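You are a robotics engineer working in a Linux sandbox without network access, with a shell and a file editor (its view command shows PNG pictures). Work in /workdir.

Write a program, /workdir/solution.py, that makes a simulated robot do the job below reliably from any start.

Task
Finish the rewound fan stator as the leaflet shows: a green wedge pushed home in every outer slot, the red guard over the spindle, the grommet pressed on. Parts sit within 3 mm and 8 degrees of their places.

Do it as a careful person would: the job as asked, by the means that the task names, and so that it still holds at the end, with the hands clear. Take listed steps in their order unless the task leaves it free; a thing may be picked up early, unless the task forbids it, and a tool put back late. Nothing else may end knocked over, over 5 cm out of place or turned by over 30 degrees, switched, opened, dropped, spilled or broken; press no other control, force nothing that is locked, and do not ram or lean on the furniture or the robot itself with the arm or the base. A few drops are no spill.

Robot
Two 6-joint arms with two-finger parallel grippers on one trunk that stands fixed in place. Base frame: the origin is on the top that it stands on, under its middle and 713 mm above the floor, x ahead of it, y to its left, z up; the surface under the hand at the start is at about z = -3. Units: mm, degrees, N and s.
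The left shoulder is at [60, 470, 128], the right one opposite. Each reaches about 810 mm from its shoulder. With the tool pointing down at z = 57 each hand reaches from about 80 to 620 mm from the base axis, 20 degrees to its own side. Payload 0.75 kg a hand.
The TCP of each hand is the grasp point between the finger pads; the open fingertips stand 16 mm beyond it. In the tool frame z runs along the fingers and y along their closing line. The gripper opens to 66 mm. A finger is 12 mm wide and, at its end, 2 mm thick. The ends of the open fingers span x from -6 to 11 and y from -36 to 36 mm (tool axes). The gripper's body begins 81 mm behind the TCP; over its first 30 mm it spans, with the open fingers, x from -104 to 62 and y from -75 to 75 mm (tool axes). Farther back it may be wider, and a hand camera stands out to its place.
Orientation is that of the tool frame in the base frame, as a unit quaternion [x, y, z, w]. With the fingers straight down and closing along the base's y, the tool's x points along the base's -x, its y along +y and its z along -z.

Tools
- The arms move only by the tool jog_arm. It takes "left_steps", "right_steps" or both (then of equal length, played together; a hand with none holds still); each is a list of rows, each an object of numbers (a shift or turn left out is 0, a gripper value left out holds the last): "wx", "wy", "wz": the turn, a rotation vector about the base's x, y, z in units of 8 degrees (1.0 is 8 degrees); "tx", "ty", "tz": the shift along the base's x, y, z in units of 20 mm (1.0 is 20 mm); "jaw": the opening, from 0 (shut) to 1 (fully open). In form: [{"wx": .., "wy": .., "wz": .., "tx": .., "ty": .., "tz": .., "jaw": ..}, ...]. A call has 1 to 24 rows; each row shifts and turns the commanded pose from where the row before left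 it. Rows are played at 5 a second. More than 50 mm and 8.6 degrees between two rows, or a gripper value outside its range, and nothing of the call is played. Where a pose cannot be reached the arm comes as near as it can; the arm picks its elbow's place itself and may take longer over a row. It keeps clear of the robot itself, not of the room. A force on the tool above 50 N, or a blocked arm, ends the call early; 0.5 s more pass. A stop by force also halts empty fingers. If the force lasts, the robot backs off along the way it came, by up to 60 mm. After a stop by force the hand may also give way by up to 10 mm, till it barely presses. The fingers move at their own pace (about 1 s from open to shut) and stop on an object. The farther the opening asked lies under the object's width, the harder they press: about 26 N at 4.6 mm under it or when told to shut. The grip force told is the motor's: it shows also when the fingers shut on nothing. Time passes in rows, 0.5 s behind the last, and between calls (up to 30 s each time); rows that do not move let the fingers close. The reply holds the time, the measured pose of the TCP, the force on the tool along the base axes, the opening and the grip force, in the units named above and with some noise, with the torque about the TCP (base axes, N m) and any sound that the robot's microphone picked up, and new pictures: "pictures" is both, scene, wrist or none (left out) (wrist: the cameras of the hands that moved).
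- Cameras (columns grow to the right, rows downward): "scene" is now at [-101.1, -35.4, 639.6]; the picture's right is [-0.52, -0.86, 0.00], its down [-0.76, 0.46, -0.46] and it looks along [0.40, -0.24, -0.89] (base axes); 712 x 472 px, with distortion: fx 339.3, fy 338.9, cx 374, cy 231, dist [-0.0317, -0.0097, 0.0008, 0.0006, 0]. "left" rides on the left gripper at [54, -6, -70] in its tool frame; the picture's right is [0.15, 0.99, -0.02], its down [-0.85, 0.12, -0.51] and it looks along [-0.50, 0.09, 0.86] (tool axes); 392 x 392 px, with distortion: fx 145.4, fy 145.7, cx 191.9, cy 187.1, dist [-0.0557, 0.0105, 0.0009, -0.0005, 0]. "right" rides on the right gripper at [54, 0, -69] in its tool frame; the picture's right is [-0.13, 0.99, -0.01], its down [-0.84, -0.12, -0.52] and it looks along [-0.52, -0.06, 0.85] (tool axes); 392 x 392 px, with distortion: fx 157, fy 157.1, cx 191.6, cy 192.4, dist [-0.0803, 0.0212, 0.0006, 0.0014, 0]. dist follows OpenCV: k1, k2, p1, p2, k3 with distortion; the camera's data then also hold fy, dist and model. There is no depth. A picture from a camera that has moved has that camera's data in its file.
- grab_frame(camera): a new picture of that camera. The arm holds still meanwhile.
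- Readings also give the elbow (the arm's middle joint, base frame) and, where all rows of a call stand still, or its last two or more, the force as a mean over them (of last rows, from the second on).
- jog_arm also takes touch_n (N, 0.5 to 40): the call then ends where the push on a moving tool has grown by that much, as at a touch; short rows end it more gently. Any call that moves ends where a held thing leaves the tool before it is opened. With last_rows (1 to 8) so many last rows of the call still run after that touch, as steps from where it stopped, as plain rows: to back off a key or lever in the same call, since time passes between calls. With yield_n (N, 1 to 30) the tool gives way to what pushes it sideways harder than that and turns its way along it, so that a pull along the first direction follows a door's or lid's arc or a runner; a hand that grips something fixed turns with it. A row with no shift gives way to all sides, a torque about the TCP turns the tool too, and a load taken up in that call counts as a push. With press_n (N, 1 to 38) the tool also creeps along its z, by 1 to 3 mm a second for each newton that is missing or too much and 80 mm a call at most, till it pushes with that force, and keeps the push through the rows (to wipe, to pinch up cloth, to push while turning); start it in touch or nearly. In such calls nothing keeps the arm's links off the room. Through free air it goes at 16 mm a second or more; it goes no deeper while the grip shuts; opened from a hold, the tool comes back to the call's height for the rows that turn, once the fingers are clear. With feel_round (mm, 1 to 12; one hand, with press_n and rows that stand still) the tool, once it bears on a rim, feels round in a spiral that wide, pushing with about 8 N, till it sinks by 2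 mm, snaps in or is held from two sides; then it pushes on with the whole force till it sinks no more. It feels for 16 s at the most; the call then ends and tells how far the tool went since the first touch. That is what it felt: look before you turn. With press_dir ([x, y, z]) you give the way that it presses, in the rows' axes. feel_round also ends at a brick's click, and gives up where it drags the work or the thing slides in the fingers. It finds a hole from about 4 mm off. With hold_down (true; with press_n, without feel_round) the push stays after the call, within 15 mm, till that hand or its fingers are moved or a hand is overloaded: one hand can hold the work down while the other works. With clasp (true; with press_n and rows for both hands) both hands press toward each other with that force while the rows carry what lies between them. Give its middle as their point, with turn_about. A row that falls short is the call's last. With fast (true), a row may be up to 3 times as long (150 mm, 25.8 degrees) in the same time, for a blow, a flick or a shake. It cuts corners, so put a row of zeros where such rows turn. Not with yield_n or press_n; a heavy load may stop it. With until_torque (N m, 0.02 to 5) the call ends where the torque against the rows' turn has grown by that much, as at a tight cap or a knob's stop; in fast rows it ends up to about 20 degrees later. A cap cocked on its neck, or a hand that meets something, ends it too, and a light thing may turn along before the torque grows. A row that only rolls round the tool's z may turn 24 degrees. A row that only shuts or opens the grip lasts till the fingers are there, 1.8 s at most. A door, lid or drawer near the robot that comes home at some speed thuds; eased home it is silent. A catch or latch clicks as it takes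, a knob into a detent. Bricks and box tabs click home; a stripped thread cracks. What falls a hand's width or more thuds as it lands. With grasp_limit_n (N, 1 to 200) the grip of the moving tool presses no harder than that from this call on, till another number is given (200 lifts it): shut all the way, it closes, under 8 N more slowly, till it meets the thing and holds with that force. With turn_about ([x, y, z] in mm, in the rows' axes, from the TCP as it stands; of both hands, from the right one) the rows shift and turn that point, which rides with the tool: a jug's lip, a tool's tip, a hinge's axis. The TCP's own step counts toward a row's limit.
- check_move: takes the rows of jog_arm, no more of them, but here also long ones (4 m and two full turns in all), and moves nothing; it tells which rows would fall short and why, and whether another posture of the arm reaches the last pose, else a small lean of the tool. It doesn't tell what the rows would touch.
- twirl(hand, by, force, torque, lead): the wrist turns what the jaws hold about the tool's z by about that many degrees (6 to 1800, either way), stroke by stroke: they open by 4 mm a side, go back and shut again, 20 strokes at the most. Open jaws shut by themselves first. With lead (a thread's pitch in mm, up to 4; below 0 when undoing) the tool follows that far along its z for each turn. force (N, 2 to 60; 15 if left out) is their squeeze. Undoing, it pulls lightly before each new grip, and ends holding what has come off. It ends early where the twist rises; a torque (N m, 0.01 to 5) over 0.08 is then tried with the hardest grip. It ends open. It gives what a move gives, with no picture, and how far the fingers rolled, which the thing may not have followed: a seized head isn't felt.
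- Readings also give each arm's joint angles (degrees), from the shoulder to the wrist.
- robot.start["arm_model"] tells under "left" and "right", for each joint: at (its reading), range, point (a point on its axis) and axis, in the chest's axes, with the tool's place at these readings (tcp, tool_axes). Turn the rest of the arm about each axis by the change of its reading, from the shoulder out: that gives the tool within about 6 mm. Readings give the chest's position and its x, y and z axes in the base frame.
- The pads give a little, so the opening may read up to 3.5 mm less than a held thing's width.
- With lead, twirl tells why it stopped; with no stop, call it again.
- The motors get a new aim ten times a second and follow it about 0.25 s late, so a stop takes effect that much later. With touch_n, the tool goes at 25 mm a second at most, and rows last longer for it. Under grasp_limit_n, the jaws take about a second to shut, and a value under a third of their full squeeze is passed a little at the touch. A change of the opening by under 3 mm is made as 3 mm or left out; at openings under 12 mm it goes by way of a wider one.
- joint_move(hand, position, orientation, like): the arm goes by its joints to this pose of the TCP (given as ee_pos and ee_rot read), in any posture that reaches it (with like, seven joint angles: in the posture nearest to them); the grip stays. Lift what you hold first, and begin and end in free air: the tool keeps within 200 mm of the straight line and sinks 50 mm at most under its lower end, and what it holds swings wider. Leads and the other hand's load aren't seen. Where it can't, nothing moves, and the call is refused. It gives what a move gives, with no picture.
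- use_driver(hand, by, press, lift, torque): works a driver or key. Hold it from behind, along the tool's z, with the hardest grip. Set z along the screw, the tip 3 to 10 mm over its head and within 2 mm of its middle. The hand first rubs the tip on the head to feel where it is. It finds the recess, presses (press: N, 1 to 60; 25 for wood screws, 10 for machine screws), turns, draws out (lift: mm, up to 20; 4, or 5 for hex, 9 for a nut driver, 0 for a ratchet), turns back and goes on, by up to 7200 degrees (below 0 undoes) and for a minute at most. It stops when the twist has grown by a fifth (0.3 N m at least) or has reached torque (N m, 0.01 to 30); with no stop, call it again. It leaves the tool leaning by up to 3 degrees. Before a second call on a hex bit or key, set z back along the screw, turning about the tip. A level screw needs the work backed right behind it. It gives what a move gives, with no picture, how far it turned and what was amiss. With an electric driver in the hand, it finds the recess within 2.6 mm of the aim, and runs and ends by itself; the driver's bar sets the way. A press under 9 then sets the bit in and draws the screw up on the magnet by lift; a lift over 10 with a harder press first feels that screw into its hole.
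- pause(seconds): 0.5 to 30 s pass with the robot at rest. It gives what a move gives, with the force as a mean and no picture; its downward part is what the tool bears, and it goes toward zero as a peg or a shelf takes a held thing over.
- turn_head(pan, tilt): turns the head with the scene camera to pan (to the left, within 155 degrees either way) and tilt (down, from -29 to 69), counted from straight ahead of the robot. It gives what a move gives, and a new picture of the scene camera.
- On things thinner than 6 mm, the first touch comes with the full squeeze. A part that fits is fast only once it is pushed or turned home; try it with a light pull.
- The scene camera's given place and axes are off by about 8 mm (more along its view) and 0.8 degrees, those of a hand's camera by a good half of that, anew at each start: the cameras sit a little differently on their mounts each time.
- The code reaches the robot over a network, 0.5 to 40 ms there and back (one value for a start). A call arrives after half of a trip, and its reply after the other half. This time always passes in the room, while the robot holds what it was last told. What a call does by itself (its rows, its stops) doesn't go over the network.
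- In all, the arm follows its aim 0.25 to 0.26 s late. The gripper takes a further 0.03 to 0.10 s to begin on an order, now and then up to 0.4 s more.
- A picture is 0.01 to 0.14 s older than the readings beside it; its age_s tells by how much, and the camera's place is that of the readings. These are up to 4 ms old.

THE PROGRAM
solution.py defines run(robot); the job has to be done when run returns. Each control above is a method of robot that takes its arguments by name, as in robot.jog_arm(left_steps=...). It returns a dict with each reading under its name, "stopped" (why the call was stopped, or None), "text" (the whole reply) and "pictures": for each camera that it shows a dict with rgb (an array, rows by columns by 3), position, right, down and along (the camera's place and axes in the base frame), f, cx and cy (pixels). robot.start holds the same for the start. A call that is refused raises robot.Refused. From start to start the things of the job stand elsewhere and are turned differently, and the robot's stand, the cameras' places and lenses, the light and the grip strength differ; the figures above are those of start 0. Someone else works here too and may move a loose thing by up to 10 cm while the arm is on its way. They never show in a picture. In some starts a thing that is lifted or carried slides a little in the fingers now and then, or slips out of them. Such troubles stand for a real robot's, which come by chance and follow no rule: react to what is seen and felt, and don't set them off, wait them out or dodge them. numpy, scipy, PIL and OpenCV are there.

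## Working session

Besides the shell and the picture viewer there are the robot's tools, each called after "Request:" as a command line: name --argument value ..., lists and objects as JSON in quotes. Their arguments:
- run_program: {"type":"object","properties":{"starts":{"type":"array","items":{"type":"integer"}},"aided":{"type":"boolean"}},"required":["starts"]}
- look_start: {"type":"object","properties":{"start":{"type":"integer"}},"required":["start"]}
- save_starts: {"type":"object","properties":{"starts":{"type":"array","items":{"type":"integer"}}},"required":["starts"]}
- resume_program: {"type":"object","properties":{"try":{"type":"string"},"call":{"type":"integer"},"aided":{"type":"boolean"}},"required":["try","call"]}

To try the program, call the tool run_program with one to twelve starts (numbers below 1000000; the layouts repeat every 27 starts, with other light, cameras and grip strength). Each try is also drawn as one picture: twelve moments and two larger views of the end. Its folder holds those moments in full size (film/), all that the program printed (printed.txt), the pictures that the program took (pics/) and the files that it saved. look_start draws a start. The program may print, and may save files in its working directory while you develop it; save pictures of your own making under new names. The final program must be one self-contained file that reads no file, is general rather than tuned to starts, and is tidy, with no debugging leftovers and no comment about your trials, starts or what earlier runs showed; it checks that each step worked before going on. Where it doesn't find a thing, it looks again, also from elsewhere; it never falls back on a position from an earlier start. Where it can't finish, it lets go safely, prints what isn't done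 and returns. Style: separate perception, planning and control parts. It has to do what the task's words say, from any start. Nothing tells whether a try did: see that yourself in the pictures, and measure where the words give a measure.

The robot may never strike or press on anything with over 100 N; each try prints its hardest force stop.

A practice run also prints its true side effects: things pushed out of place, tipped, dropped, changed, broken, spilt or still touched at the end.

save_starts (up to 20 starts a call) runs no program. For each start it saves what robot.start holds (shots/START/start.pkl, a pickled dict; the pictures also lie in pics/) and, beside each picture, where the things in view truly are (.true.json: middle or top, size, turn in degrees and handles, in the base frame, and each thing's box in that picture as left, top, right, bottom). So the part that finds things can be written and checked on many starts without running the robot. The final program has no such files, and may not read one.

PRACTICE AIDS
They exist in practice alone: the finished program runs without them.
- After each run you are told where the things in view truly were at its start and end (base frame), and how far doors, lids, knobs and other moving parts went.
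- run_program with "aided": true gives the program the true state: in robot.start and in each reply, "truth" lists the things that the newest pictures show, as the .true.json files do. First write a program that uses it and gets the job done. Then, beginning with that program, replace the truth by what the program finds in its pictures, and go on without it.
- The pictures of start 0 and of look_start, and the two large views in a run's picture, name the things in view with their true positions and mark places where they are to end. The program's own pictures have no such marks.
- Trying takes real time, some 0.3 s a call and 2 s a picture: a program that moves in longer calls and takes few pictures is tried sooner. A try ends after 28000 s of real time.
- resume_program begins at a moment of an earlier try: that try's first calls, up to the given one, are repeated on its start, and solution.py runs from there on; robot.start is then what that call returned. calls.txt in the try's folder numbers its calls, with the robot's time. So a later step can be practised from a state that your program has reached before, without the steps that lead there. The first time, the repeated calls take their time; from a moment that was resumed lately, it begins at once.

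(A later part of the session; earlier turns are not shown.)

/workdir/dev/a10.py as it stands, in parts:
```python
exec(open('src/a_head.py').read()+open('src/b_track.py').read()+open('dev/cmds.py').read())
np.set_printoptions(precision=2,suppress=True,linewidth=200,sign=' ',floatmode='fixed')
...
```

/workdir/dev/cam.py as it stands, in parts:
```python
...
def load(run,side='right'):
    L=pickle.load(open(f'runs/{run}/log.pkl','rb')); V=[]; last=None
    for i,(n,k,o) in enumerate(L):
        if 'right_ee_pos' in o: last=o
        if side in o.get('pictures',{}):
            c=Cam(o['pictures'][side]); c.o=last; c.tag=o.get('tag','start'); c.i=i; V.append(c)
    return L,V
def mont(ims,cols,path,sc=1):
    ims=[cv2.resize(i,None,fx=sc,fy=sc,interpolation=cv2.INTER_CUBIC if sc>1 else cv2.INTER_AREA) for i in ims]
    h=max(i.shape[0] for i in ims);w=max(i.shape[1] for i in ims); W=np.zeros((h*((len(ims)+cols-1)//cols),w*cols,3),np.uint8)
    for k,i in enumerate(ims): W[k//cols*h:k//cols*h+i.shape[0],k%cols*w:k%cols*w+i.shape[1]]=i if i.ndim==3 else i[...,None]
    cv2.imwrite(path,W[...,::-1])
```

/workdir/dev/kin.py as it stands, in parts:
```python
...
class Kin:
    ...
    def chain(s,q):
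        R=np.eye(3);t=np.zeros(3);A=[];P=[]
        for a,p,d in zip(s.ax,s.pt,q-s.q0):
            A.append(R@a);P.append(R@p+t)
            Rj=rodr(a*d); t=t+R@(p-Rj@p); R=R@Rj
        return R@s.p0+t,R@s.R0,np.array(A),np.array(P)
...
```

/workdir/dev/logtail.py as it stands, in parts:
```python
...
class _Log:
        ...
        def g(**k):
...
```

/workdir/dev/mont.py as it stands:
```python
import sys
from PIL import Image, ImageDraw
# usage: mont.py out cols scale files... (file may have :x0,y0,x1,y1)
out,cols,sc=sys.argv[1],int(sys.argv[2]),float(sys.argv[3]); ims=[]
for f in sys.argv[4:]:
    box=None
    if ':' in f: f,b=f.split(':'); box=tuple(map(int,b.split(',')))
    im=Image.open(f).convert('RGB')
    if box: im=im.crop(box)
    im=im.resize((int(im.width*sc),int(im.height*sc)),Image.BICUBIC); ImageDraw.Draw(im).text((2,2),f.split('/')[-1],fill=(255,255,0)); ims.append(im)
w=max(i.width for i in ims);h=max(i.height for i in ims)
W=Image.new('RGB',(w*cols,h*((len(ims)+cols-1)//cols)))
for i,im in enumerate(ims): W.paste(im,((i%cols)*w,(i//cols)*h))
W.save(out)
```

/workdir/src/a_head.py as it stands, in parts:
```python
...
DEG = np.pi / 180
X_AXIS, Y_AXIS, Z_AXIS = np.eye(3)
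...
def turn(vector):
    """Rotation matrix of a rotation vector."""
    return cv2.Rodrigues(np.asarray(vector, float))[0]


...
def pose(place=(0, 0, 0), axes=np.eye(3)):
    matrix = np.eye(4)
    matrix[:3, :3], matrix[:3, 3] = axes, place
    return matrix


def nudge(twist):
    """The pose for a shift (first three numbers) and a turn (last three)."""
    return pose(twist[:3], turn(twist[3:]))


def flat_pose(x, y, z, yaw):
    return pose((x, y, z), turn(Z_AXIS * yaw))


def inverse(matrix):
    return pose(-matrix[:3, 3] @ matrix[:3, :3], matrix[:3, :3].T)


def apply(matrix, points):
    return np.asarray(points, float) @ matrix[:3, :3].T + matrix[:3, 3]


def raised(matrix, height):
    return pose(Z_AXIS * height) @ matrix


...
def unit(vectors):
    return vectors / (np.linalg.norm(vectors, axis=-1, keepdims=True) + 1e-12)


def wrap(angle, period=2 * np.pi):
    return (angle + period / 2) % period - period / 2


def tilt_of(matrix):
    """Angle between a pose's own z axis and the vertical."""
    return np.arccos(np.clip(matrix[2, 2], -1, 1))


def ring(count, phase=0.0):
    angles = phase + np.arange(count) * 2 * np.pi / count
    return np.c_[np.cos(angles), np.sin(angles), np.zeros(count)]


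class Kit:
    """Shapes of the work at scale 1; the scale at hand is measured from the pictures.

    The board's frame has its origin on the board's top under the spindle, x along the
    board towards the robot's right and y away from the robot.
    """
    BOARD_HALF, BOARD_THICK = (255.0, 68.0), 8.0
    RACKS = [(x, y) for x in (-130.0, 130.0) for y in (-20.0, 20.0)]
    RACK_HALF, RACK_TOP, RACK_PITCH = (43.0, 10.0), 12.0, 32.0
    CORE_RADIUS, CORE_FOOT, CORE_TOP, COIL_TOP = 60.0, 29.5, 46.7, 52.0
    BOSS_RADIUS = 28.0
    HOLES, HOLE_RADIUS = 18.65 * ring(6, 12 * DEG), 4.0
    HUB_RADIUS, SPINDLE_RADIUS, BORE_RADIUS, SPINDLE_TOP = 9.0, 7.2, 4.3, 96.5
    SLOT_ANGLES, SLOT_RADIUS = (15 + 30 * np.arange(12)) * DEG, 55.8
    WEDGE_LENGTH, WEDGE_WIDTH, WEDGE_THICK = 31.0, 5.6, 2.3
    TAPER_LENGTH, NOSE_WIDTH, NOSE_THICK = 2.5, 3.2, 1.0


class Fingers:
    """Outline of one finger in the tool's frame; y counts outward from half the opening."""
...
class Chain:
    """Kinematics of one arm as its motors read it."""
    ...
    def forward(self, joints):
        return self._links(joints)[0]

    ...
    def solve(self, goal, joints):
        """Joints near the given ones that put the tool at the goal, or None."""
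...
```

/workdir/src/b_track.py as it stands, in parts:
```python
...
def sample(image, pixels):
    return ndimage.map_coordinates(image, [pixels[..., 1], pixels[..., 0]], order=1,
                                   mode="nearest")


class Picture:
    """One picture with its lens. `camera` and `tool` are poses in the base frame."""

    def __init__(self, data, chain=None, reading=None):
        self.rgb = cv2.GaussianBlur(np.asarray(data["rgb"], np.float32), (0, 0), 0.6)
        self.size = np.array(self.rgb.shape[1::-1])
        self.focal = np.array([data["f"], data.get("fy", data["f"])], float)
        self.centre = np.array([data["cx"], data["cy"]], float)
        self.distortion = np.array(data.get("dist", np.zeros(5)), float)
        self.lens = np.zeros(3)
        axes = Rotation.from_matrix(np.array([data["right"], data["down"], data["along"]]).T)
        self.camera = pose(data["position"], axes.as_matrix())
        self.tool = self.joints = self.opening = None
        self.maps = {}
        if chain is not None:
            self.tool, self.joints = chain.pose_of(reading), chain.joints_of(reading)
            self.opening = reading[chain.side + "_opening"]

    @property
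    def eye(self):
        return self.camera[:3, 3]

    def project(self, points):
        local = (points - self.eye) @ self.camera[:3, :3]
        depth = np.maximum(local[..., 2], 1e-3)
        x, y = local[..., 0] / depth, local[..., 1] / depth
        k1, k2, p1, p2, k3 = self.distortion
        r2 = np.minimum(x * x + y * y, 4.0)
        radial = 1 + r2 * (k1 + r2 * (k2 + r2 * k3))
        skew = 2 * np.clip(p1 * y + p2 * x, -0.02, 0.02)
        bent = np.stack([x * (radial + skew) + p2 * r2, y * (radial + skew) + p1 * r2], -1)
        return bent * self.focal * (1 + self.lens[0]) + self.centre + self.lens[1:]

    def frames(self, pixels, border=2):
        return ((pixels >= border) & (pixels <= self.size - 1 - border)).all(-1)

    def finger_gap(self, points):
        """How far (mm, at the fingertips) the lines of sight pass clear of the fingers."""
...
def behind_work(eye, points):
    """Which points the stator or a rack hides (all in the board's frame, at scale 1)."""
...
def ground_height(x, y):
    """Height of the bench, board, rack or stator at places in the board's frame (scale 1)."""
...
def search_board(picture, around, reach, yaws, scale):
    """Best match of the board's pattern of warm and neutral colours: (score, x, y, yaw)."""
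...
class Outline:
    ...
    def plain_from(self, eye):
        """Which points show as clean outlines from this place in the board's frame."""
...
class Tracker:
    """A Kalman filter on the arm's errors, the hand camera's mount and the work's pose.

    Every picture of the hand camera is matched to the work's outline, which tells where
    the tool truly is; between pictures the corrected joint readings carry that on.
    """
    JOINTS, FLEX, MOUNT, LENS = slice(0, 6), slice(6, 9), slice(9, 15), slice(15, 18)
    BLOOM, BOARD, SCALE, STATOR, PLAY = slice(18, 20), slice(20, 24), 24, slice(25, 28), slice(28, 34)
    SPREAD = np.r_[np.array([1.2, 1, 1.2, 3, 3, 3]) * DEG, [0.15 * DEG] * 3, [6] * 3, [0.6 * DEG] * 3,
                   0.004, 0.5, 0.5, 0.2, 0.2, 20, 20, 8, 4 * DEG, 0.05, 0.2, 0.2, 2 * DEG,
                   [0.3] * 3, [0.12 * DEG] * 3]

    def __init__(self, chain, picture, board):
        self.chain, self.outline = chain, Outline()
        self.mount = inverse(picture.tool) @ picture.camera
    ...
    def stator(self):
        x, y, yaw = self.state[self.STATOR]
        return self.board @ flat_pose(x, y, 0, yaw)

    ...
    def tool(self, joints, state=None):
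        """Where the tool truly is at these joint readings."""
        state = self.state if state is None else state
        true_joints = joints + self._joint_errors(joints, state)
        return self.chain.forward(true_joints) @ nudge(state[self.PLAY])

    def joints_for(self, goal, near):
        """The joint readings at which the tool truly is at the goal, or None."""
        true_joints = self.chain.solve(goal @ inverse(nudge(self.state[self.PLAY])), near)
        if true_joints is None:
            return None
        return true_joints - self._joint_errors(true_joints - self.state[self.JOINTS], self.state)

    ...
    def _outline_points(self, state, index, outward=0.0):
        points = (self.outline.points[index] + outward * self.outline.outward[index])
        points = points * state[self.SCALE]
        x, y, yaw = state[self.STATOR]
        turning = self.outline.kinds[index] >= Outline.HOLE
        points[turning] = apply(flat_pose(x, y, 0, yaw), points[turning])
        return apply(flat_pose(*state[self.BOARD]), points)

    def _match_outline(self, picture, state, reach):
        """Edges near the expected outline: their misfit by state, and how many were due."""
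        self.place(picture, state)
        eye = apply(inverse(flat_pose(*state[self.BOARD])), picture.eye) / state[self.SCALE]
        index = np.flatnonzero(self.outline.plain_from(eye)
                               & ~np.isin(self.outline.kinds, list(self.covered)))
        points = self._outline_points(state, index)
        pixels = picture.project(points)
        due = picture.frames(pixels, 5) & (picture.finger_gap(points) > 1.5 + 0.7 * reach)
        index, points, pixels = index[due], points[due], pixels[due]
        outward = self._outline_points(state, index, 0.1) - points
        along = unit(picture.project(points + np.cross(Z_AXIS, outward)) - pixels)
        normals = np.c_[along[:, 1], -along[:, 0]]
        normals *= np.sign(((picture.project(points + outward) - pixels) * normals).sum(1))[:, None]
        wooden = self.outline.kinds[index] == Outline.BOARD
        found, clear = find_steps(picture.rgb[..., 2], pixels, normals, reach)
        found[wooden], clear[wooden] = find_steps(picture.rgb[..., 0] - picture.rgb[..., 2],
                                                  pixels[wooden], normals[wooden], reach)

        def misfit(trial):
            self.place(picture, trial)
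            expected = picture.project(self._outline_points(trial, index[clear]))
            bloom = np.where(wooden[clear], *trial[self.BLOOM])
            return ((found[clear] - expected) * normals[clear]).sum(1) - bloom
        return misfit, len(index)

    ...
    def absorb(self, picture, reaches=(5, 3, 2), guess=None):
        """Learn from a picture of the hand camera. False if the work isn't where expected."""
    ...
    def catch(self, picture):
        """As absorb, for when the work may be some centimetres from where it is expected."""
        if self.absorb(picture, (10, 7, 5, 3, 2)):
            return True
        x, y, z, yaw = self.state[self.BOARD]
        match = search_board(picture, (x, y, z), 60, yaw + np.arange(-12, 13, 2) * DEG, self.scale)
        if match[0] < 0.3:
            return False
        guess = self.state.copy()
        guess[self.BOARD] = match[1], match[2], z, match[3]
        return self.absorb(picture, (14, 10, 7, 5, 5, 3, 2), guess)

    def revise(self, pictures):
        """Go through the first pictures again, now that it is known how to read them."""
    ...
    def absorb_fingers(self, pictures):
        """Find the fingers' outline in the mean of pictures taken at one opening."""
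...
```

View /workdir/dev/m.png

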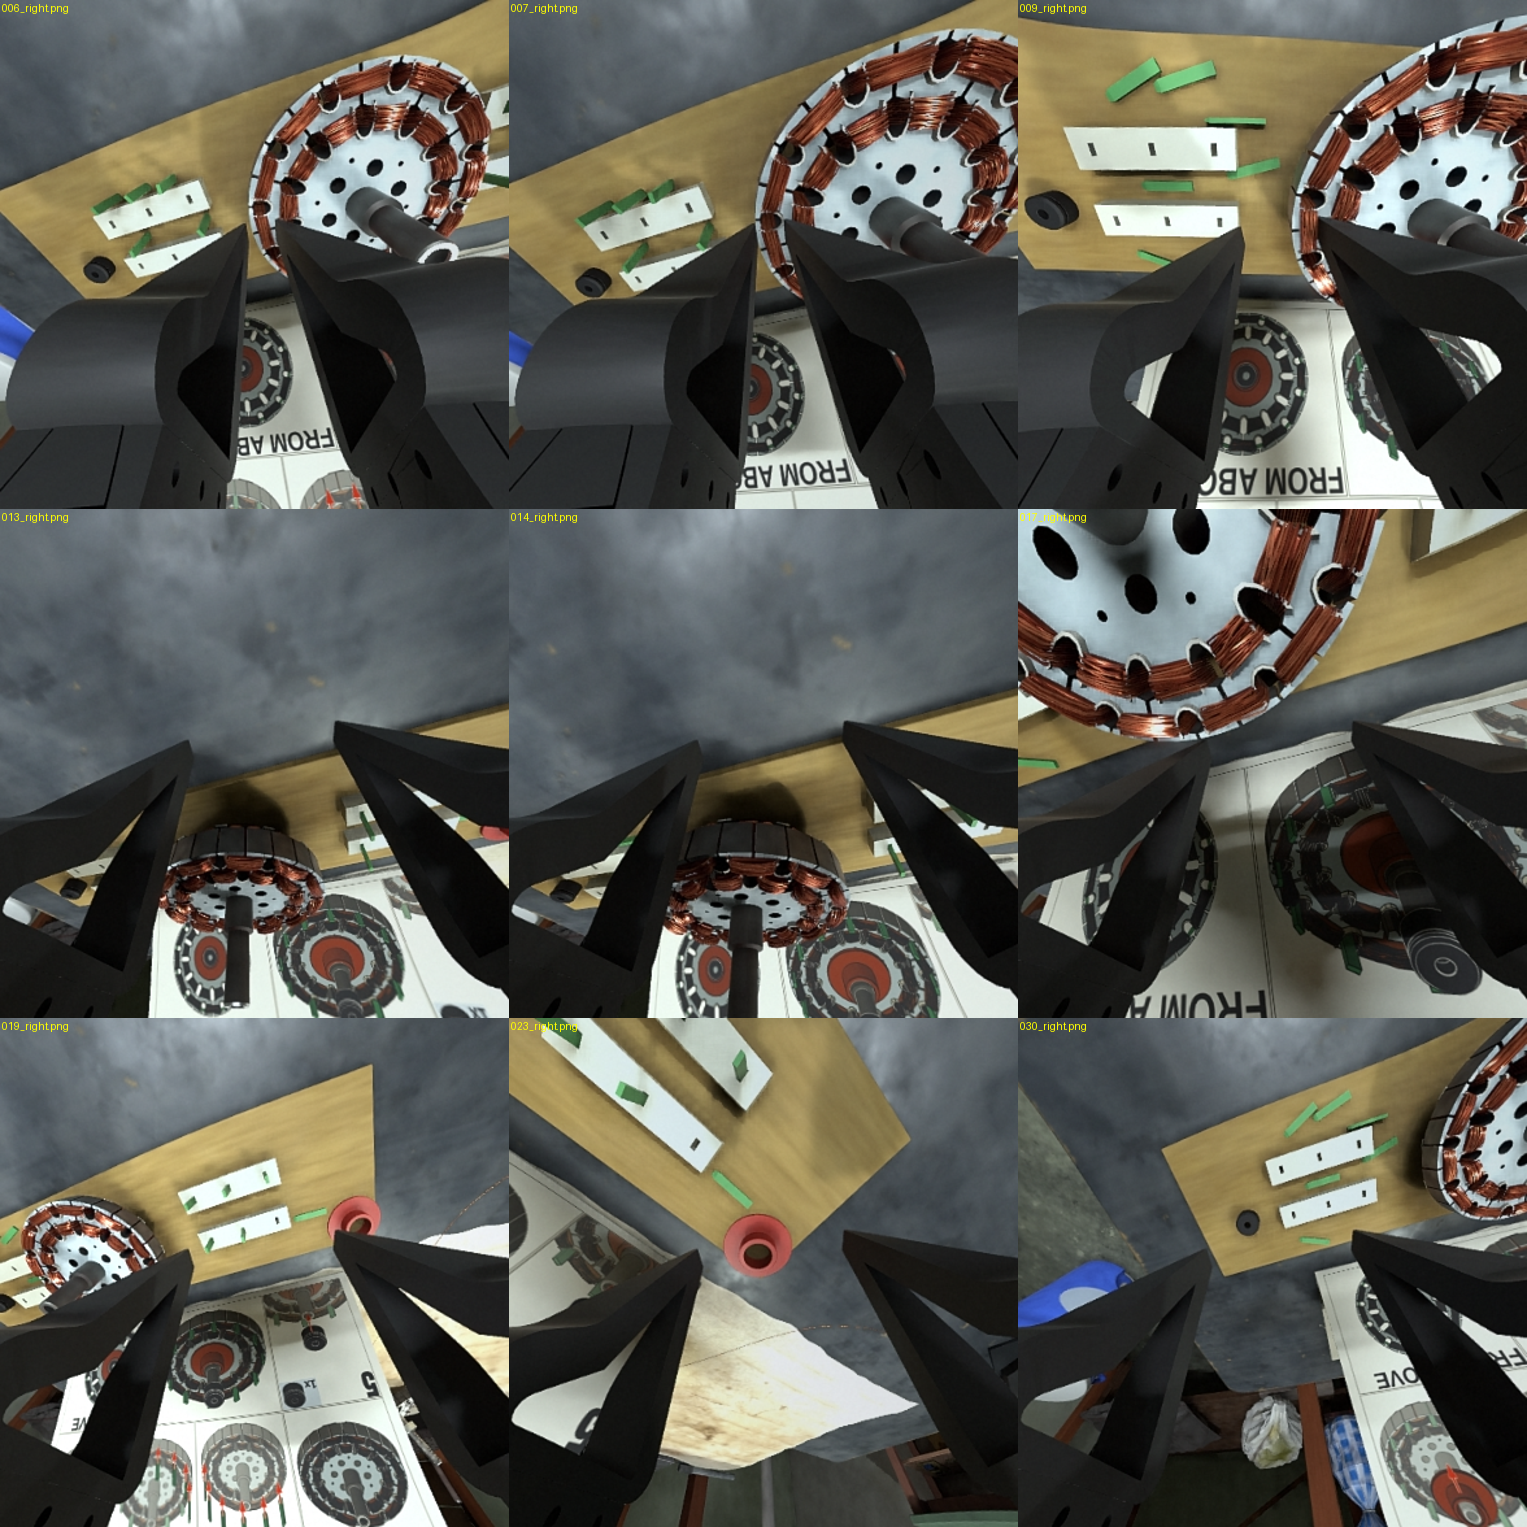

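```bash
cd /workdir; P=runs/009_start1/pics; B=120,90,270,240; python dev/mont.py dev/m.png 4 2.4 $(for n in 020 030 044 046 049 050 084 377 415 418 419; do echo $P/${n}_right.png:$B; done); head -20 runs/009_start1/calls.txt | cut -c1-150
```

```text
1 1.1 s joint_move
2 4.4 s jog_arm
3 8.6 s jog_arm
4 12.2 s jog_arm
5 14.2 s jog_arm
6 16.6 s jog_arm
7 19.9 s jog_arm
8 25.3 s jog_arm
9 26.1 s jog_arm
10 31.3 s jog_arm
11 34.1 s jog_arm
12 37.6 s jog_arm
13 41.0 s jog_arm
14 44.8 s jog_arm
15 46.4 s jog_arm
16 47.5 s jog_arm
17 48.7 s jog_arm
18 49.8 s jog_arm
19 51.0 s jog_arm
20 52.1 s jog_arm
```

View /workdir/dev/m.png

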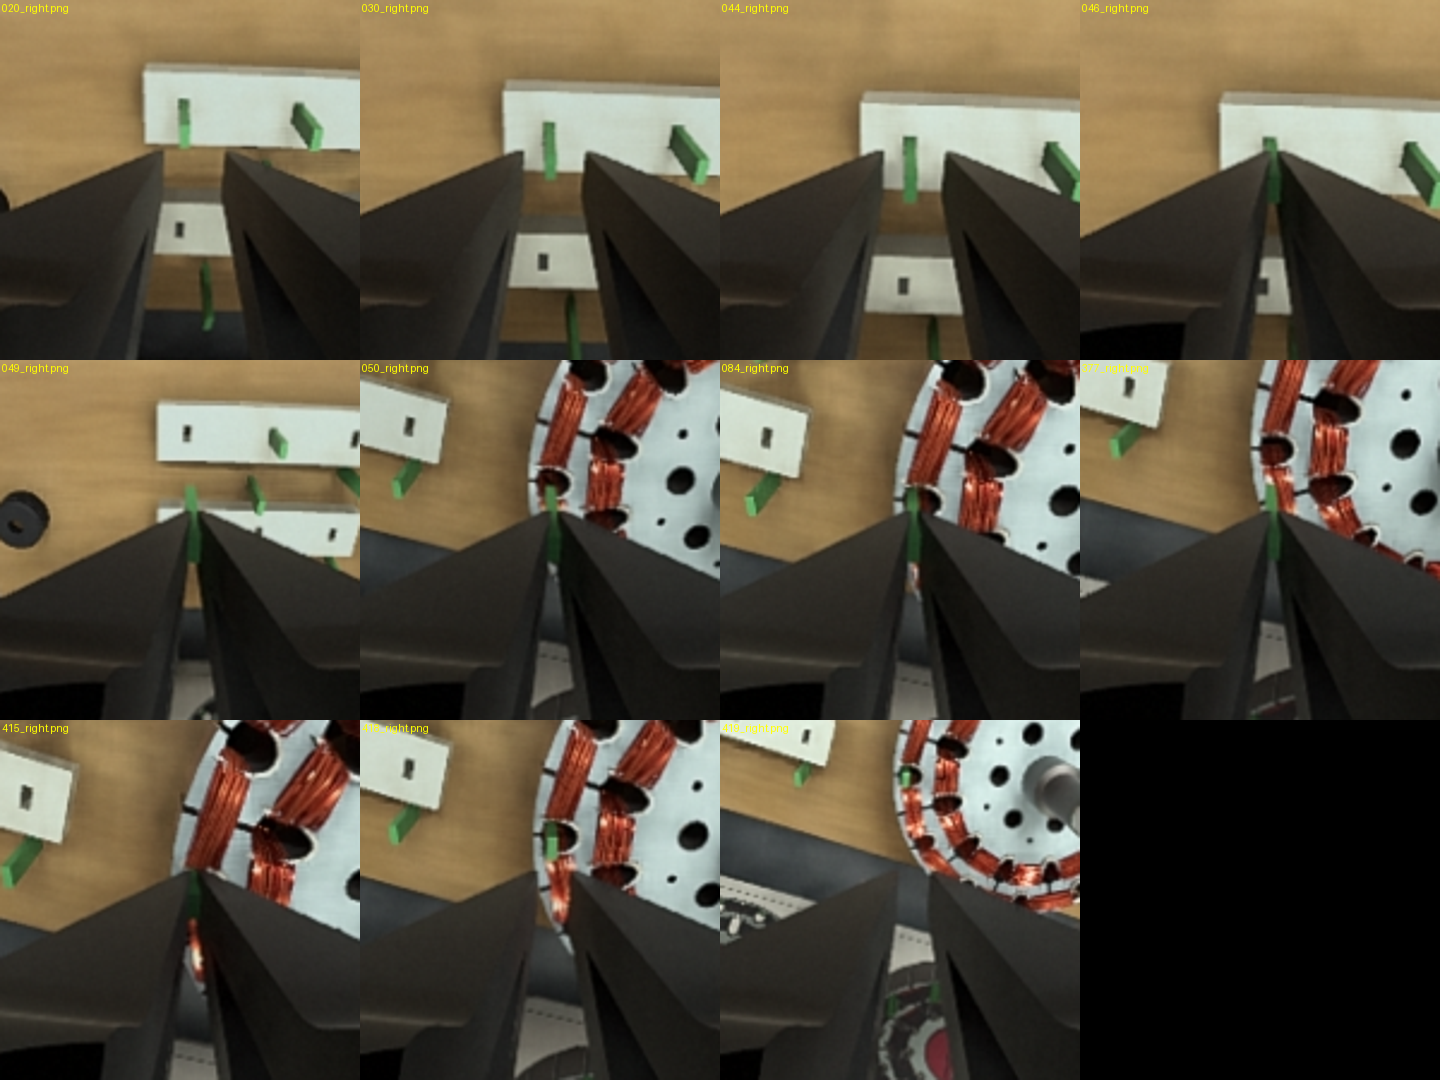

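```bash
cd /workdir; python - <<'E'
s=open('src/b_track.py').read()
def rep(a,b,n=1):
    global s
    assert s.count(a)==n,(a,s.count(a)); s=s.replace(a,b)
rep('''`camera` and `tool` are poses in the base frame."""''','''The tracker moves its poses to the board's frame."""''')
rep('''        self.maps = {}\n''','''        self.green = None\n''')
rep('''    the tool truly is; between pictures the corrected joint readings carry that on.
''','''    the tool truly is; between pictures the corrected joint readings carry that on.
    All poses that it gives and takes are in the board's frame.
''')
rep("return self.board @ flat_pose(x, y, 0, yaw)","return flat_pose(x, y, 0, yaw)")
rep('''    @property
    def camera_on_tool(self):
        return self.mount @ nudge(self.state[self.MOUNT])

    def on_board(self, points):
        """Points of the base frame in the board's frame, at scale 1."""
        return apply(inverse(self.board), points) / self.scale

''','')
rep('''        return self.chain.forward(true_joints) @ nudge(state[self.PLAY])''','''        return (inverse(flat_pose(*state[self.BOARD])) @ self.chain.forward(true_joints)
                @ nudge(state[self.PLAY]))''')
rep("self.chain.solve(goal @ inverse","self.chain.solve(self.board @ goal @ inverse")
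rep("        return apply(flat_pose(*state[self.BOARD]), points)\n","        return points\n")
rep('''        eye = apply(inverse(flat_pose(*state[self.BOARD])), picture.eye) / state[self.SCALE]
        index = np.flatnonzero(self.outline.plain_from(eye)''','''        index = np.flatnonzero(self.outline.plain_from(picture.eye / state[self.SCALE])''')
rep('''        x, y, z, yaw = self.state[self.BOARD]
        match = search_board(picture, (x, y, z), 60, yaw + np.arange(-12, 13, 2) * DEG, self.scale)
        if match[0] < 0.3:
            return False
        guess = self.state.copy()
        guess[self.BOARD] = match[1], match[2], z, match[3]
''','''        score, x, y, yaw = search_board(picture, (0, 0, 0), 120, np.arange(-30, 31, 2) * DEG, self.scale)
        if score < 0.3:
            return False
        guess = self.state.copy()
        guess[self.BOARD] = *apply(self.board, (x, y, 0)), guess[self.BOARD][3] + yaw
''')
open('src/b_track.py','w').write(s)
s=open('src/a_head.py').read()
rep('''    TAPER_LENGTH, NOSE_WIDTH, NOSE_THICK = 2.5, 3.2, 1.0
''','''    TAPER_LENGTH, NOSE_WIDTH, NOSE_THICK = 2.5, 3.2, 1.0
    WEDGE_HOME = 26.8
''')
rep("55.8","55.6")
rep('''def raised(matrix''','''def nudged(matrix, twist, pivot):
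    """A pose shifted along its own axes and turned about one of its own points."""
    return matrix @ pose(pivot) @ nudge(twist) @ pose(-np.asarray(pivot))


def raised(matrix''')
open('src/a_head.py','w').write(s)
E
cat > src/c_parts.py <<'E'
# ======================================================================================
# Perception: the loose parts
# ======================================================================================

def in_sight(picture, points, scale, margin=0.0):
    """Which points neither the work nor a finger hides."""
    clear = picture.finger_gap(points) > margin
    clear |= apply(inverse(picture.tool), points)[:, 2] < Fingers.TIP[2]
    return clear & ~behind_work(picture.eye / scale, points / scale)


def usual_colour(pictures, points, scale):
    colours = []
    for picture in pictures:
        pixels = picture.project(points)
        column, row = pixels[picture.frames(pixels) & in_sight(picture, points, scale, 3)].astype(int).T
        colours.append(picture.rgb[row, column])
    return np.median(unit(np.vstack(colours)), 0)


class WedgeSkin:
    """Small patches that cover a wedge.

    A wedge's frame has its origin at the nose, x along the width and z towards the head.
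    """

    def __init__(self, scale, spacing=0.7):
        corners = np.array([(1, 1, 2), (-1, 1, 2), (-1, -1, 2), (1, -1, 2)]) / 2 * scale
        nose = corners * (Kit.NOSE_WIDTH, Kit.NOSE_THICK, 0)
        neck = corners * (Kit.WEDGE_WIDTH, Kit.WEDGE_THICK, Kit.TAPER_LENGTH)
        head = corners * (Kit.WEDGE_WIDTH, Kit.WEDGE_THICK, Kit.WEDGE_LENGTH)
        faces = [(4, *head), (5, *nose[::-1])]
        faces += [(k, low[k - 1], low[k], high[k], high[k - 1])
                  for k in range(4) for low, high in ((nose, neck), (neck, head))]
        patches, numbers = [], []
        for number, a, b, c, d in faces:
            across, up = (2 + int(np.linalg.norm(edge) / spacing) for edge in (c - d, d - a))
            grid = np.linspace(np.linspace(a, b, across), np.linspace(d, c, across), up)
            quads = np.stack([grid[:-1, :-1], grid[:-1, 1:], grid[1:, 1:], grid[1:, :-1]])
            patches.append(quads.reshape(4, -1, 3))
            numbers += [number] * patches[-1].shape[1]
        self.length = Kit.WEDGE_LENGTH * scale
        self.patches = np.hstack(patches)
        self.centres = self.patches.mean(0)
        height = self.centres[:, 2] / self.length - 0.5
        self.shadings = np.c_[np.ones(len(numbers)), 2 * height, 4 * height ** 2, np.eye(6)[numbers]]


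class WedgeSketch:
    """A wedge drawn into a window of one picture, with free shading, for comparing."""

    def __init__(self, skin, picture, wedge, others, scale, blur, haze):
        self.skin, self.picture, self.blur = skin, picture, np.hypot(blur, haze)
        corners = picture.project(apply(wedge, skin.patches))
        first, second = corners[2] - corners[0], corners[3] - corners[1]
        areas = (first[:, 1] * second[:, 0] - first[:, 0] * second[:, 1]) / 2
        self.shown = ((areas > 0) & picture.frames(corners[0], 4)
                      & in_sight(picture, apply(wedge, skin.centres), scale))
        self.areas = areas[self.shown]
        self.usable = self.areas.sum() > 6
        if not self.usable:
            return
        pixels, margin = corners[0][self.shown], 2 + 2.5 * self.blur
        self.corner = np.maximum(pixels.min(0) - margin, 0).astype(int)
        self.size = np.minimum(pixels.max(0) + margin + 2, picture.size).astype(int) - self.corner
        grid = np.stack(np.meshgrid(*map(np.arange, self.size)), -1).reshape(-1, 2) + self.corner
        green = cv2.GaussianBlur(picture.green, (0, 0), haze) if haze else picture.green
        self.free = np.ones(len(grid), bool)
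        for other in others:
            points = apply(other, skin.centres[::3])
            spots = picture.project(points)
            near = ((spots > self.corner - 3) & (spots < self.corner + self.size + 3)).all(1)
            if near.any():
                spots = spots[near & in_sight(picture, points, scale)]
                self.free &= self._splat(spots, np.ones((len(spots), 1)))[:, 0] < 0.02
        self.seen = green[grid[self.free, 1], grid[self.free, 0]]
        self.layers = self.draw(wedge, skin.shadings)
        self.usable = self.layers[:, 0].sum() > 6

    def _splat(self, pixels, amounts):
        local = np.clip(pixels - self.corner, 0, self.size - 1.001)
        whole, count = local.astype(int), amounts.shape[1]
        image = np.zeros((*self.size[::-1], count))
        for step in itertools.product((0, 1), repeat=2):
            share = (1 - np.abs(local - whole - step)).prod(1)
            np.add.at(image, (whole[:, 1] + step[1], whole[:, 0] + step[0]), share[:, None] * amounts)
        return cv2.GaussianBlur(image, (0, 0), self.blur).reshape(-1, count)

    def draw(self, wedge, shadings):
        pixels = self.picture.project(apply(wedge, self.skin.centres[self.shown]))
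        return self._splat(pixels, shadings[self.shown] * self.areas[:, None])[self.free]

    def compare(self, trials):
        """The misfit, its change under each trial pose, and the share of the green explained."""
        layers, seen = self.layers, self.seen
        restraint = 0.15 * np.linalg.norm(layers[:, 0]) * np.eye(layers.shape[1])[1:]
        system, padding = np.vstack([layers, restraint]), np.zeros(len(restraint))
        solver = np.linalg.pinv(system)
        tones = solver @ np.r_[seen, padding]
        drawn = layers @ tones
        strength = drawn.sum() / layers[:, 0].sum()
        shading = (self.skin.shadings @ tones)[:, None]
        slopes = np.array([np.r_[self.draw(trial, shading)[:, 0] - drawn, padding] for trial in trials]).T
        slopes -= system @ (solver @ slopes)
        misfit = np.r_[seen, padding] - system @ tones
        floor = 2.0 ** 2 * len(seen)
        noise = 3 * np.sqrt((misfit @ misfit + floor) / len(seen))
        likeness = (seen @ seen - misfit @ misfit) / (seen @ seen + 0.25 * floor) * (strength > 6)
        return misfit / noise, slopes / noise, likeness


class WedgeFinder:
    """Finds wedges by their green, and measures them by drawing them into the pictures."""
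    STANDING = np.array([3, 3, 0.2, 0.3 * DEG, 0.3 * DEG, 40 * DEG])
    FALLEN = np.array([3, 3, 5, 15 * DEG, 15 * DEG, 20 * DEG])
    FAINT = 5.0

    def __init__(self, scale, pictures):
        self.scale, self.skin, self.blur = scale, WedgeSkin(scale), 1.1
        spots = np.array([(x + along, y, 0.5) for x, y in Kit.RACKS for along in (-16, 16)])
        white = usual_colour(pictures, (spots + Z_AXIS * Kit.RACK_TOP) * scale, scale)
        wood = usual_colour(pictures, spots * (1, 2.8, 1) * scale, scale)
        axis = np.cross(white, wood)
        self.green_axis = (axis / axis[1]).astype(np.float32)

    def _develop(self, pictures):
        for picture in pictures:
            if picture.green is None:
                picture.green = np.maximum(picture.rgb @ self.green_axis, 0)

    def measure(self, pictures, guess, spread, others=(), hazes=(2, 1, 0, 0, 0), pivot=None):
        """The pose near the guess that fits the pictures best, and how well (0 to 1)."""
        self._develop(pictures)
        pivot = Z_AXIS * self.skin.length / 2 if pivot is None else pivot
        twist, likeness = np.zeros(6), 0.0
        for haze in hazes:
            wedge = nudged(guess, twist * spread, pivot)
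            trials = [nudged(guess, (twist + step) * spread, pivot) for step in 0.01 * np.eye(6)]
            sketches = [WedgeSketch(self.skin, picture, wedge, others, self.scale, self.blur, haze)
                        for picture in pictures]
            results = [sketch.compare(trials) for sketch in sketches if sketch.usable]
            if not results:
                return wedge, 0.0
            misfits, slopes, likenesses = zip(*results)
            misfit, slopes = np.concatenate(misfits), np.vstack(slopes) / 0.01
            twist += np.linalg.solve(slopes.T @ slopes + np.eye(6), slopes.T @ misfit - twist)
            likeness = np.mean(likenesses)
        return nudged(guess, twist * spread, pivot), likeness

    def _green_space(self, pictures):
        """Points of a millimetre grid that look green from wherever they are seen."""
        points = []
        for picture in pictures:
            ridge = picture.green > np.maximum(2 * self.FAINT, 0.7 * ndimage.maximum_filter(picture.green, 5))
            rays = picture.rays(np.argwhere(ridge)[:, ::-1])
            rays = rays[rays[:, 2] < -0.5]
            depths = (np.arange(-9.0, 76) - picture.eye[2]) / rays[:, 2:]
            points.append((picture.eye + depths[..., None] * rays[:, None]).reshape(-1, 3))
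        points = np.unique(np.round(np.vstack(points)), axis=0)
        x, y, z = points.T / self.scale
        points = points[(z > ground_height(x, y)) & (y < 95) & (y > -220) & (np.abs(x) < 380)]
        hits, misses = np.zeros((2, len(points)))
        for picture in pictures:
            pixels = picture.project(points)
            framed = picture.frames(pixels)
            green = framed & (sample(picture.green, pixels) > self.FAINT)
            doubtful = np.flatnonzero(framed & ~green)
            hits += green
            misses[doubtful] += in_sight(picture, points[doubtful], self.scale, 2)
            keep = misses <= 2
            points, hits, misses = points[keep], hits[keep], misses[keep]
        return points[hits >= 3 + 3 * misses]

    def _guesses(self, cloud):
        """Likely poses, with their spread, of a wedge that fills a cloud of points."""
        middle = cloud.mean(0)
        along = np.linalg.svd(cloud - middle, full_matrices=False)[2][0]
        if abs(along[2]) > 0.9:
            nose = (*middle[:2], min(0.0, ground_height(*middle[:2] / self.scale)) * self.scale)
            return [(flat_pose(*nose, yaw * DEG), self.STANDING) for yaw in (90, 30, 150)]
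        level = unit(np.cross(Z_AXIS, along))
        lying = pose(middle, np.c_[level, np.cross(along, level), along])
        return [(lying @ pose(axes=turn(X_AXIS * flip) @ turn(Z_AXIS * roll))
                 @ pose(-Z_AXIS * self.skin.length / 2), self.FALLEN)
                for flip in (0, np.pi) for roll in (0, np.pi / 2)]

    def find_all(self, pictures, known=()):
        """Poses of all wedges that the pictures show, other than the known ones."""
        self._develop(pictures)
        points = self._green_space(pictures)
        for wedge in known:
            points = points[gap_to_rod(points, wedge, self.skin.length + 8) > 5]
        if not len(points):
            return []
        cells = tuple((points - points.min(0)).astype(int).T)
        filled = np.zeros(np.ptp(points, axis=0).astype(int) + 1, bool)
        filled[cells] = True
        labels = ndimage.label(filled, np.ones((3, 3, 3)))[0][cells]
        sizes = np.bincount(labels)
        guesses = [self._guesses(points[labels == label]) for label in np.argsort(-sizes)[:20]
                   if sizes[label] > 60]
        rough, found = [options[0][0] for options in guesses], []
        for number, options in enumerate(guesses):
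            others = [*known, *found, *rough[number + 1:]]
            wedge, likeness = max((self.measure(pictures, *option, others) for option in options),
                                  key=lambda result: result[1])
            if likeness > 0.6:
                found.append(wedge)
            self.debug.append((np.sort(sizes)[::-1][number], likeness, wedge))
        return found
E
python - <<'E'
s=open('/workdir/src/b_track.py').read()
s=s.replace('''    def frames(self, pixels''','''    def rays(self, pixels):
        """Directions of the lines of sight through pixels."""
        local = np.c_[(pixels - self.centre) / self.focal, np.ones(len(pixels))]
        for _ in range(6):
            local[:, :2] += (pixels - self.project(apply(self.camera, local))) / self.focal
        return unit(local @ self.camera[:3, :3].T)

    def frames(self, pixels''')
open('/workdir/src/b_track.py','w').write(s)
s=open('/workdir/src/a_head.py').read()
s=s.replace('''def ring(count''','''def gap_to_rod(points, frame, length):
    """Distance of points from the first stretch of a frame's z axis."""
    local = apply(inverse(frame), points)
    local[..., 2] -= np.clip(local[..., 2], 0, length)
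    return np.linalg.norm(local, axis=-1)


def ring(count''')
open('/workdir/src/a_head.py','w').write(s)
E
cat > dev/off.py <<'E'
import pickle,sys,time,json,glob,os
exec(''.join(open(f'src/{f}.py').read() for f in ['a_head','b_track','c_parts']))
np.set_printoptions(precision=2,suppress=True,linewidth=200)
sys.path.insert(0,'dev')
from cam import mont
def survey(run):
    L=pickle.load(open(f'runs/{run}/log.pkl','rb')); st=L[0][2]; ch=Chain(st,'right')
    m=search_board(Picture(st['pictures']['scene']),(280,-100,5),300,np.arange(-135,-44,2.5)*DEG,1.06)
    P=[Picture(o['pictures']['right'],ch,o) for n,k,o in L if o.get('tag')=='survey' and o['pictures']]
    tr=Tracker(ch,P[0],(m[1],m[2],5,m[3]))
    for p in P: tr.catch(p)
    Q=tr.revise(P); tr.absorb_fingers(P)
    for p in Q: tr.absorb(p,(2,2))
    T={}
    for n,k,o in L[:14]:
        for t in o.get('truth') or []: T[t['name'],tuple(t['centre'])]=t
    B=[t for t in T.values() if t['name']=='wedging board'][0]; Bi=inverse(flat_pose(*B['centre'][:2],B['foot_top_z'][0]+8*tr.scale,B['yaw']*DEG))
    things=[(t['name'],apply(Bi,t['centre']),t['yaw']-B['yaw'],t['size']) for t in T.values()]
    return L,tr,Q,things
E
cat > dev/t2.py <<'E'
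exec(open('dev/off.py').read())
for run in sys.argv[1:]:
    L,tr,Q,things=survey(run); t=time.time()
    wf=WedgeFinder(tr.scale,Q); wf.debug=[]; W=wf.find_all(Q); print(run,wf.green_axis,len(W),round(time.time()-t,1))
    for n,l,w in wf.debug:
        c=apply(w,[0,0,16]); tt=min((t for t in things if 'slot wedge' in t[0]),key=lambda t:np.linalg.norm(t[1]-c))
        print('  ',n,round(l,2),w[:3,3],'err',(c-tt[1])[:2],'yaw',round(wrap(np.arctan2(w[1,1],w[0,1])/DEG-tt[2],180)),round(tilt_of(w)/DEG))
    mont([np.clip(p.green*5,0,255).astype(np.uint8) for p in Q],4,'dev/m.png',1)
E
python dev/t2.py 007_start1 007_start4
```

```text
Traceback (most recent call last):
  File "/workdir/dev/t2.py", line 3, in <module>
    L,tr,Q,things=survey(run); t=time.time()
                  ~~~~~~^^^^^
  File "<string>", line 18, in survey
KeyError: 'yaw'
```

```bash
cd /workdir; sed -i "s/for t in T.values()\]$/for t in T.values() if 'yaw' in t]/" dev/off.py; python dev/t2.py 007_start1 007_start4
```

```text
007_start1 [-0.54  1.   -0.52] 12 7.4
   1863 0.97 [-179.78   23.45    0.9 ] err [-0.09 -0.26] yaw 1 0
   1336 0.98 [98.7  -5.63  1.45] err [-0.11  1.04] yaw 0 0
   1175 0.97 [97.15 34.84  1.22] err [-0.1   1.19] yaw -1 0
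   1148 0.97 [-120.1    37.91    1.19] err [ 0.03 -0.66] yaw 1 0
   1088 0.88 [137.74   0.62   1.08] err [0.26 1.61] yaw 0 0
   1079 0.98 [154.81  44.02   1.09] err [-0.49  1.4 ] yaw -2 0
   822 0.94 [-165.22  -20.35    0.28] err [ 0.04 -0.75] yaw -1 0
   749 0.89 [132.64 -20.45   0.72] err [-0.02  1.19] yaw 1 0
   745 0.95 [-73.11 -24.65   1.13] err [0.31 0.02] yaw 2 0
   689 0.92 [-132.16  -20.32    0.86] err [0.41 0.2 ] yaw 1 1
   666 0.97 [-132.67   20.27    0.82] err [ 0.07 -0.34] yaw 1 0
   635 0.98 [165.14 -20.48   0.76] err [0.4  0.99] yaw 0 0
007_start4 [-0.5   1.   -0.48] 12 8.5
   1488 0.97 [169.26  -3.41   1.09] err [-0.49  0.86] yaw 1 0
   1469 0.97 [135.87   1.47   0.91] err [-0.41  0.98] yaw -1 0
   1282 0.94 [148.32 -37.62   1.16] err [-0.75  1.16] yaw 3 0
   1275 0.93 [185.76  21.77   0.89] err [0.69 0.86] yaw 5 0
   1265 0.96 [-84.78  24.5    0.83] err [-0.88  0.29] yaw 1 0
   1230 0.97 [103.48   5.3    0.98] err [-0.49  1.01] yaw 3 0
   1016 0.95 [-171.82  -21.26    0.93] err [-0.87 -0.27] yaw -1 0
   906 0.96 [-137.86   21.19    0.7 ] err [-1.02 -0.26] yaw 0 0
   864 0.96 [104.03 -21.27   1.01] err [-0.75  0.54] yaw 3 0
   800 0.91 [-170.88   21.18    0.28] err [-0.92  0.09] yaw -4 0
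   796 0.95 [-104.19  -21.28    0.75] err [-0.36  0.04] yaw 0 0
   778 0.96 [-137.96  -21.29    0.79] err [-1.11  0.34] yaw 0 0
```

```bash
cd /workdir; cat > dev/t3.py <<'E'
exec(open('dev/off.py').read())
R={}
for s in range(27):
    T=[t for f in glob.glob(f'shots/{s}/pics/*.true.json') for t in json.load(open(f))['things'] if 'size' in t]
    B=[t for t in T if t['name']=='wedging board']
    if not B: continue
    sc=B[0]['size'][0]/510; z0=B[0]['foot_top_z'][0]
    for t in {t['name']:t for t in T}.values(): R.setdefault(t['name'],[]).append(np.r_[t['size'],np.array(t['foot_top_z'])-z0]/sc)
for k,v in R.items():
    if len(v)>10: print(k,len(v),np.mean(v,0),np.std(v,0))
D=[]
for run in ['007_start1','007_start4','007_start7','007_start9']:
    L,tr,Q,things=survey(run); wf=WedgeFinder(tr.scale,Q); wf.debug=[]; W=wf.find_all(Q); D.append((wf,Q,W))
    out=[]
    for b in (0.7,0.9,1.1,1.3,1.6):
        wf.blur=b; r=[wf.measure(Q,w,wf.STANDING*[1,1,10,1,1,1],[o for o in W if o is not w],(0,0)) for w in W]; out.append((np.median([x[1] for x in r]),b,np.mean([x[0][2,3] for x in r])))
    print(run,len(W),Q[0].focal,np.array(out).T.round(3).tolist()); wf.blur=max(out)[1]
def score():
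    r=[]
    for wf,Q,W in D:
        wf.skin=WedgeSkin(wf.scale); r+=[wf.measure(Q,w,wf.STANDING*[1,1,10,1,1,1],[o for o in W if o is not w],(0,0)) for w in W]
    return round(float(np.mean(np.log(1-np.array([x[1] for x in r])))),3),round(float(np.mean([x[0][2,3] for x in r])),2)
for name,vals in [('WEDGE_LENGTH',(30,31,32)),('WEDGE_WIDTH',(5,5.3,5.6,6)),('WEDGE_THICK',(1.8,2.0,2.3,2.6))]:
    keep=getattr(Kit,name); o=[]
    for v in vals: setattr(Kit,name,v); o.append((v,score()))
    setattr(Kit,name,keep); print(name,o)
E
python dev/t3.py
```

```text
red guard disc 21 [51.04 51.04 15.43  8.25 23.8 ] [0.26 0.26 0.26 0.41 0.42]
black rubber grommet 21 [21.76 21.76 13.55  8.25 21.93] [0.24 0.24 0.26 0.41 0.36]
green slot wedge 21 [ 2.09  5.62 30.98  8.25 39.32] [0.34 0.15 0.31 0.41 0.31]
rewound fan stator 21 [120.23 120.23  88.36  15.56 103.92] [0.25 0.25 0.28 0.44 0.37]
stator leaflet 21 [379.08 173.81 239.45   0.89 240.44] [15.68  7.17  9.94  0.2   9.88]
wedging board 21 [510.   136.73  37.31   0.    37.49] [0.   0.29 0.28 0.   0.32]
007_start1 12 [173.9 174. ] [[0.959, 0.971, 0.972, 0.965, 0.944], [0.7, 0.9, 1.1, 1.3, 1.6], [1.763, 1.733, 1.656, 1.562, 1.434]]
007_start4 12 [138.6 138.8] [[0.941, 0.954, 0.957, 0.954, 0.937], [0.7, 0.9, 1.1, 1.3, 1.6], [1.963, 1.933, 1.831, 1.732, 1.593]]
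007_start7 12 [153.7 154.2] [[0.928, 0.94, 0.944, 0.94, 0.922], [0.7, 0.9, 1.1, 1.3, 1.6], [4.696, 4.69, 4.643, 4.573, 4.494]]
007_start9 12 [182.9 183. ] [[0.958, 0.968, 0.971, 0.966, 0.951], [0.7, 0.9, 1.1, 1.3, 1.6], [1.551, 1.54, 1.472, 1.393, 1.273]]
WEDGE_LENGTH [(30, (-3.175, 3.32)), (31, (-3.172, 2.4)), (32, (-3.155, 1.48))]
WEDGE_WIDTH [(5, (-3.189, 2.56)), (5.3, (-3.209, 2.48)), (5.6, (-3.172, 2.4)), (6, (-3.052, 2.32))]
WEDGE_THICK [(1.8, (-3.127, 2.76)), (2.0, (-3.154, 2.61)), (2.3, (-3.172, 2.4)), (2.6, (-3.165, 2.21))]
```

```bash
cd /workdir; cat > dev/t4.py <<'E'
exec(open('dev/off.py').read())
ims=[]
for run in ['007_start1','007_start4','007_start9']:
    L,tr,Q,things=survey(run)
    for name,h in (('guard',45),('grommet',22)):
        c=[t for t in things if name in t[0]][0][1]
        V=sorted([p for p in Q if p.frames(p.project(c),20) and p.finger_gap(c[None])[0]>8],key=lambda p:np.linalg.norm(p.eye-c))[:3]
        for p in V:
            d=unit(c-p.eye); r=unit(np.cross(d,Z_AXIS)); u=np.cross(d,r); g=np.linspace(-h,h,256)*0.8
            px=p.project(c+g[None,:,None]*r+g[:,None,None]*u).astype(np.float32)
            im=cv2.remap(p.rgb,px[...,0],px[...,1],cv2.INTER_CUBIC); ims.append(np.clip(255*(np.clip(im,0,255)/255)**(0.6 if h<30 else 1),0,255).astype(np.uint8))
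mont(ims,6,'dev/m.png',1)
E
python dev/t4.py
```

```text
(no output)
```

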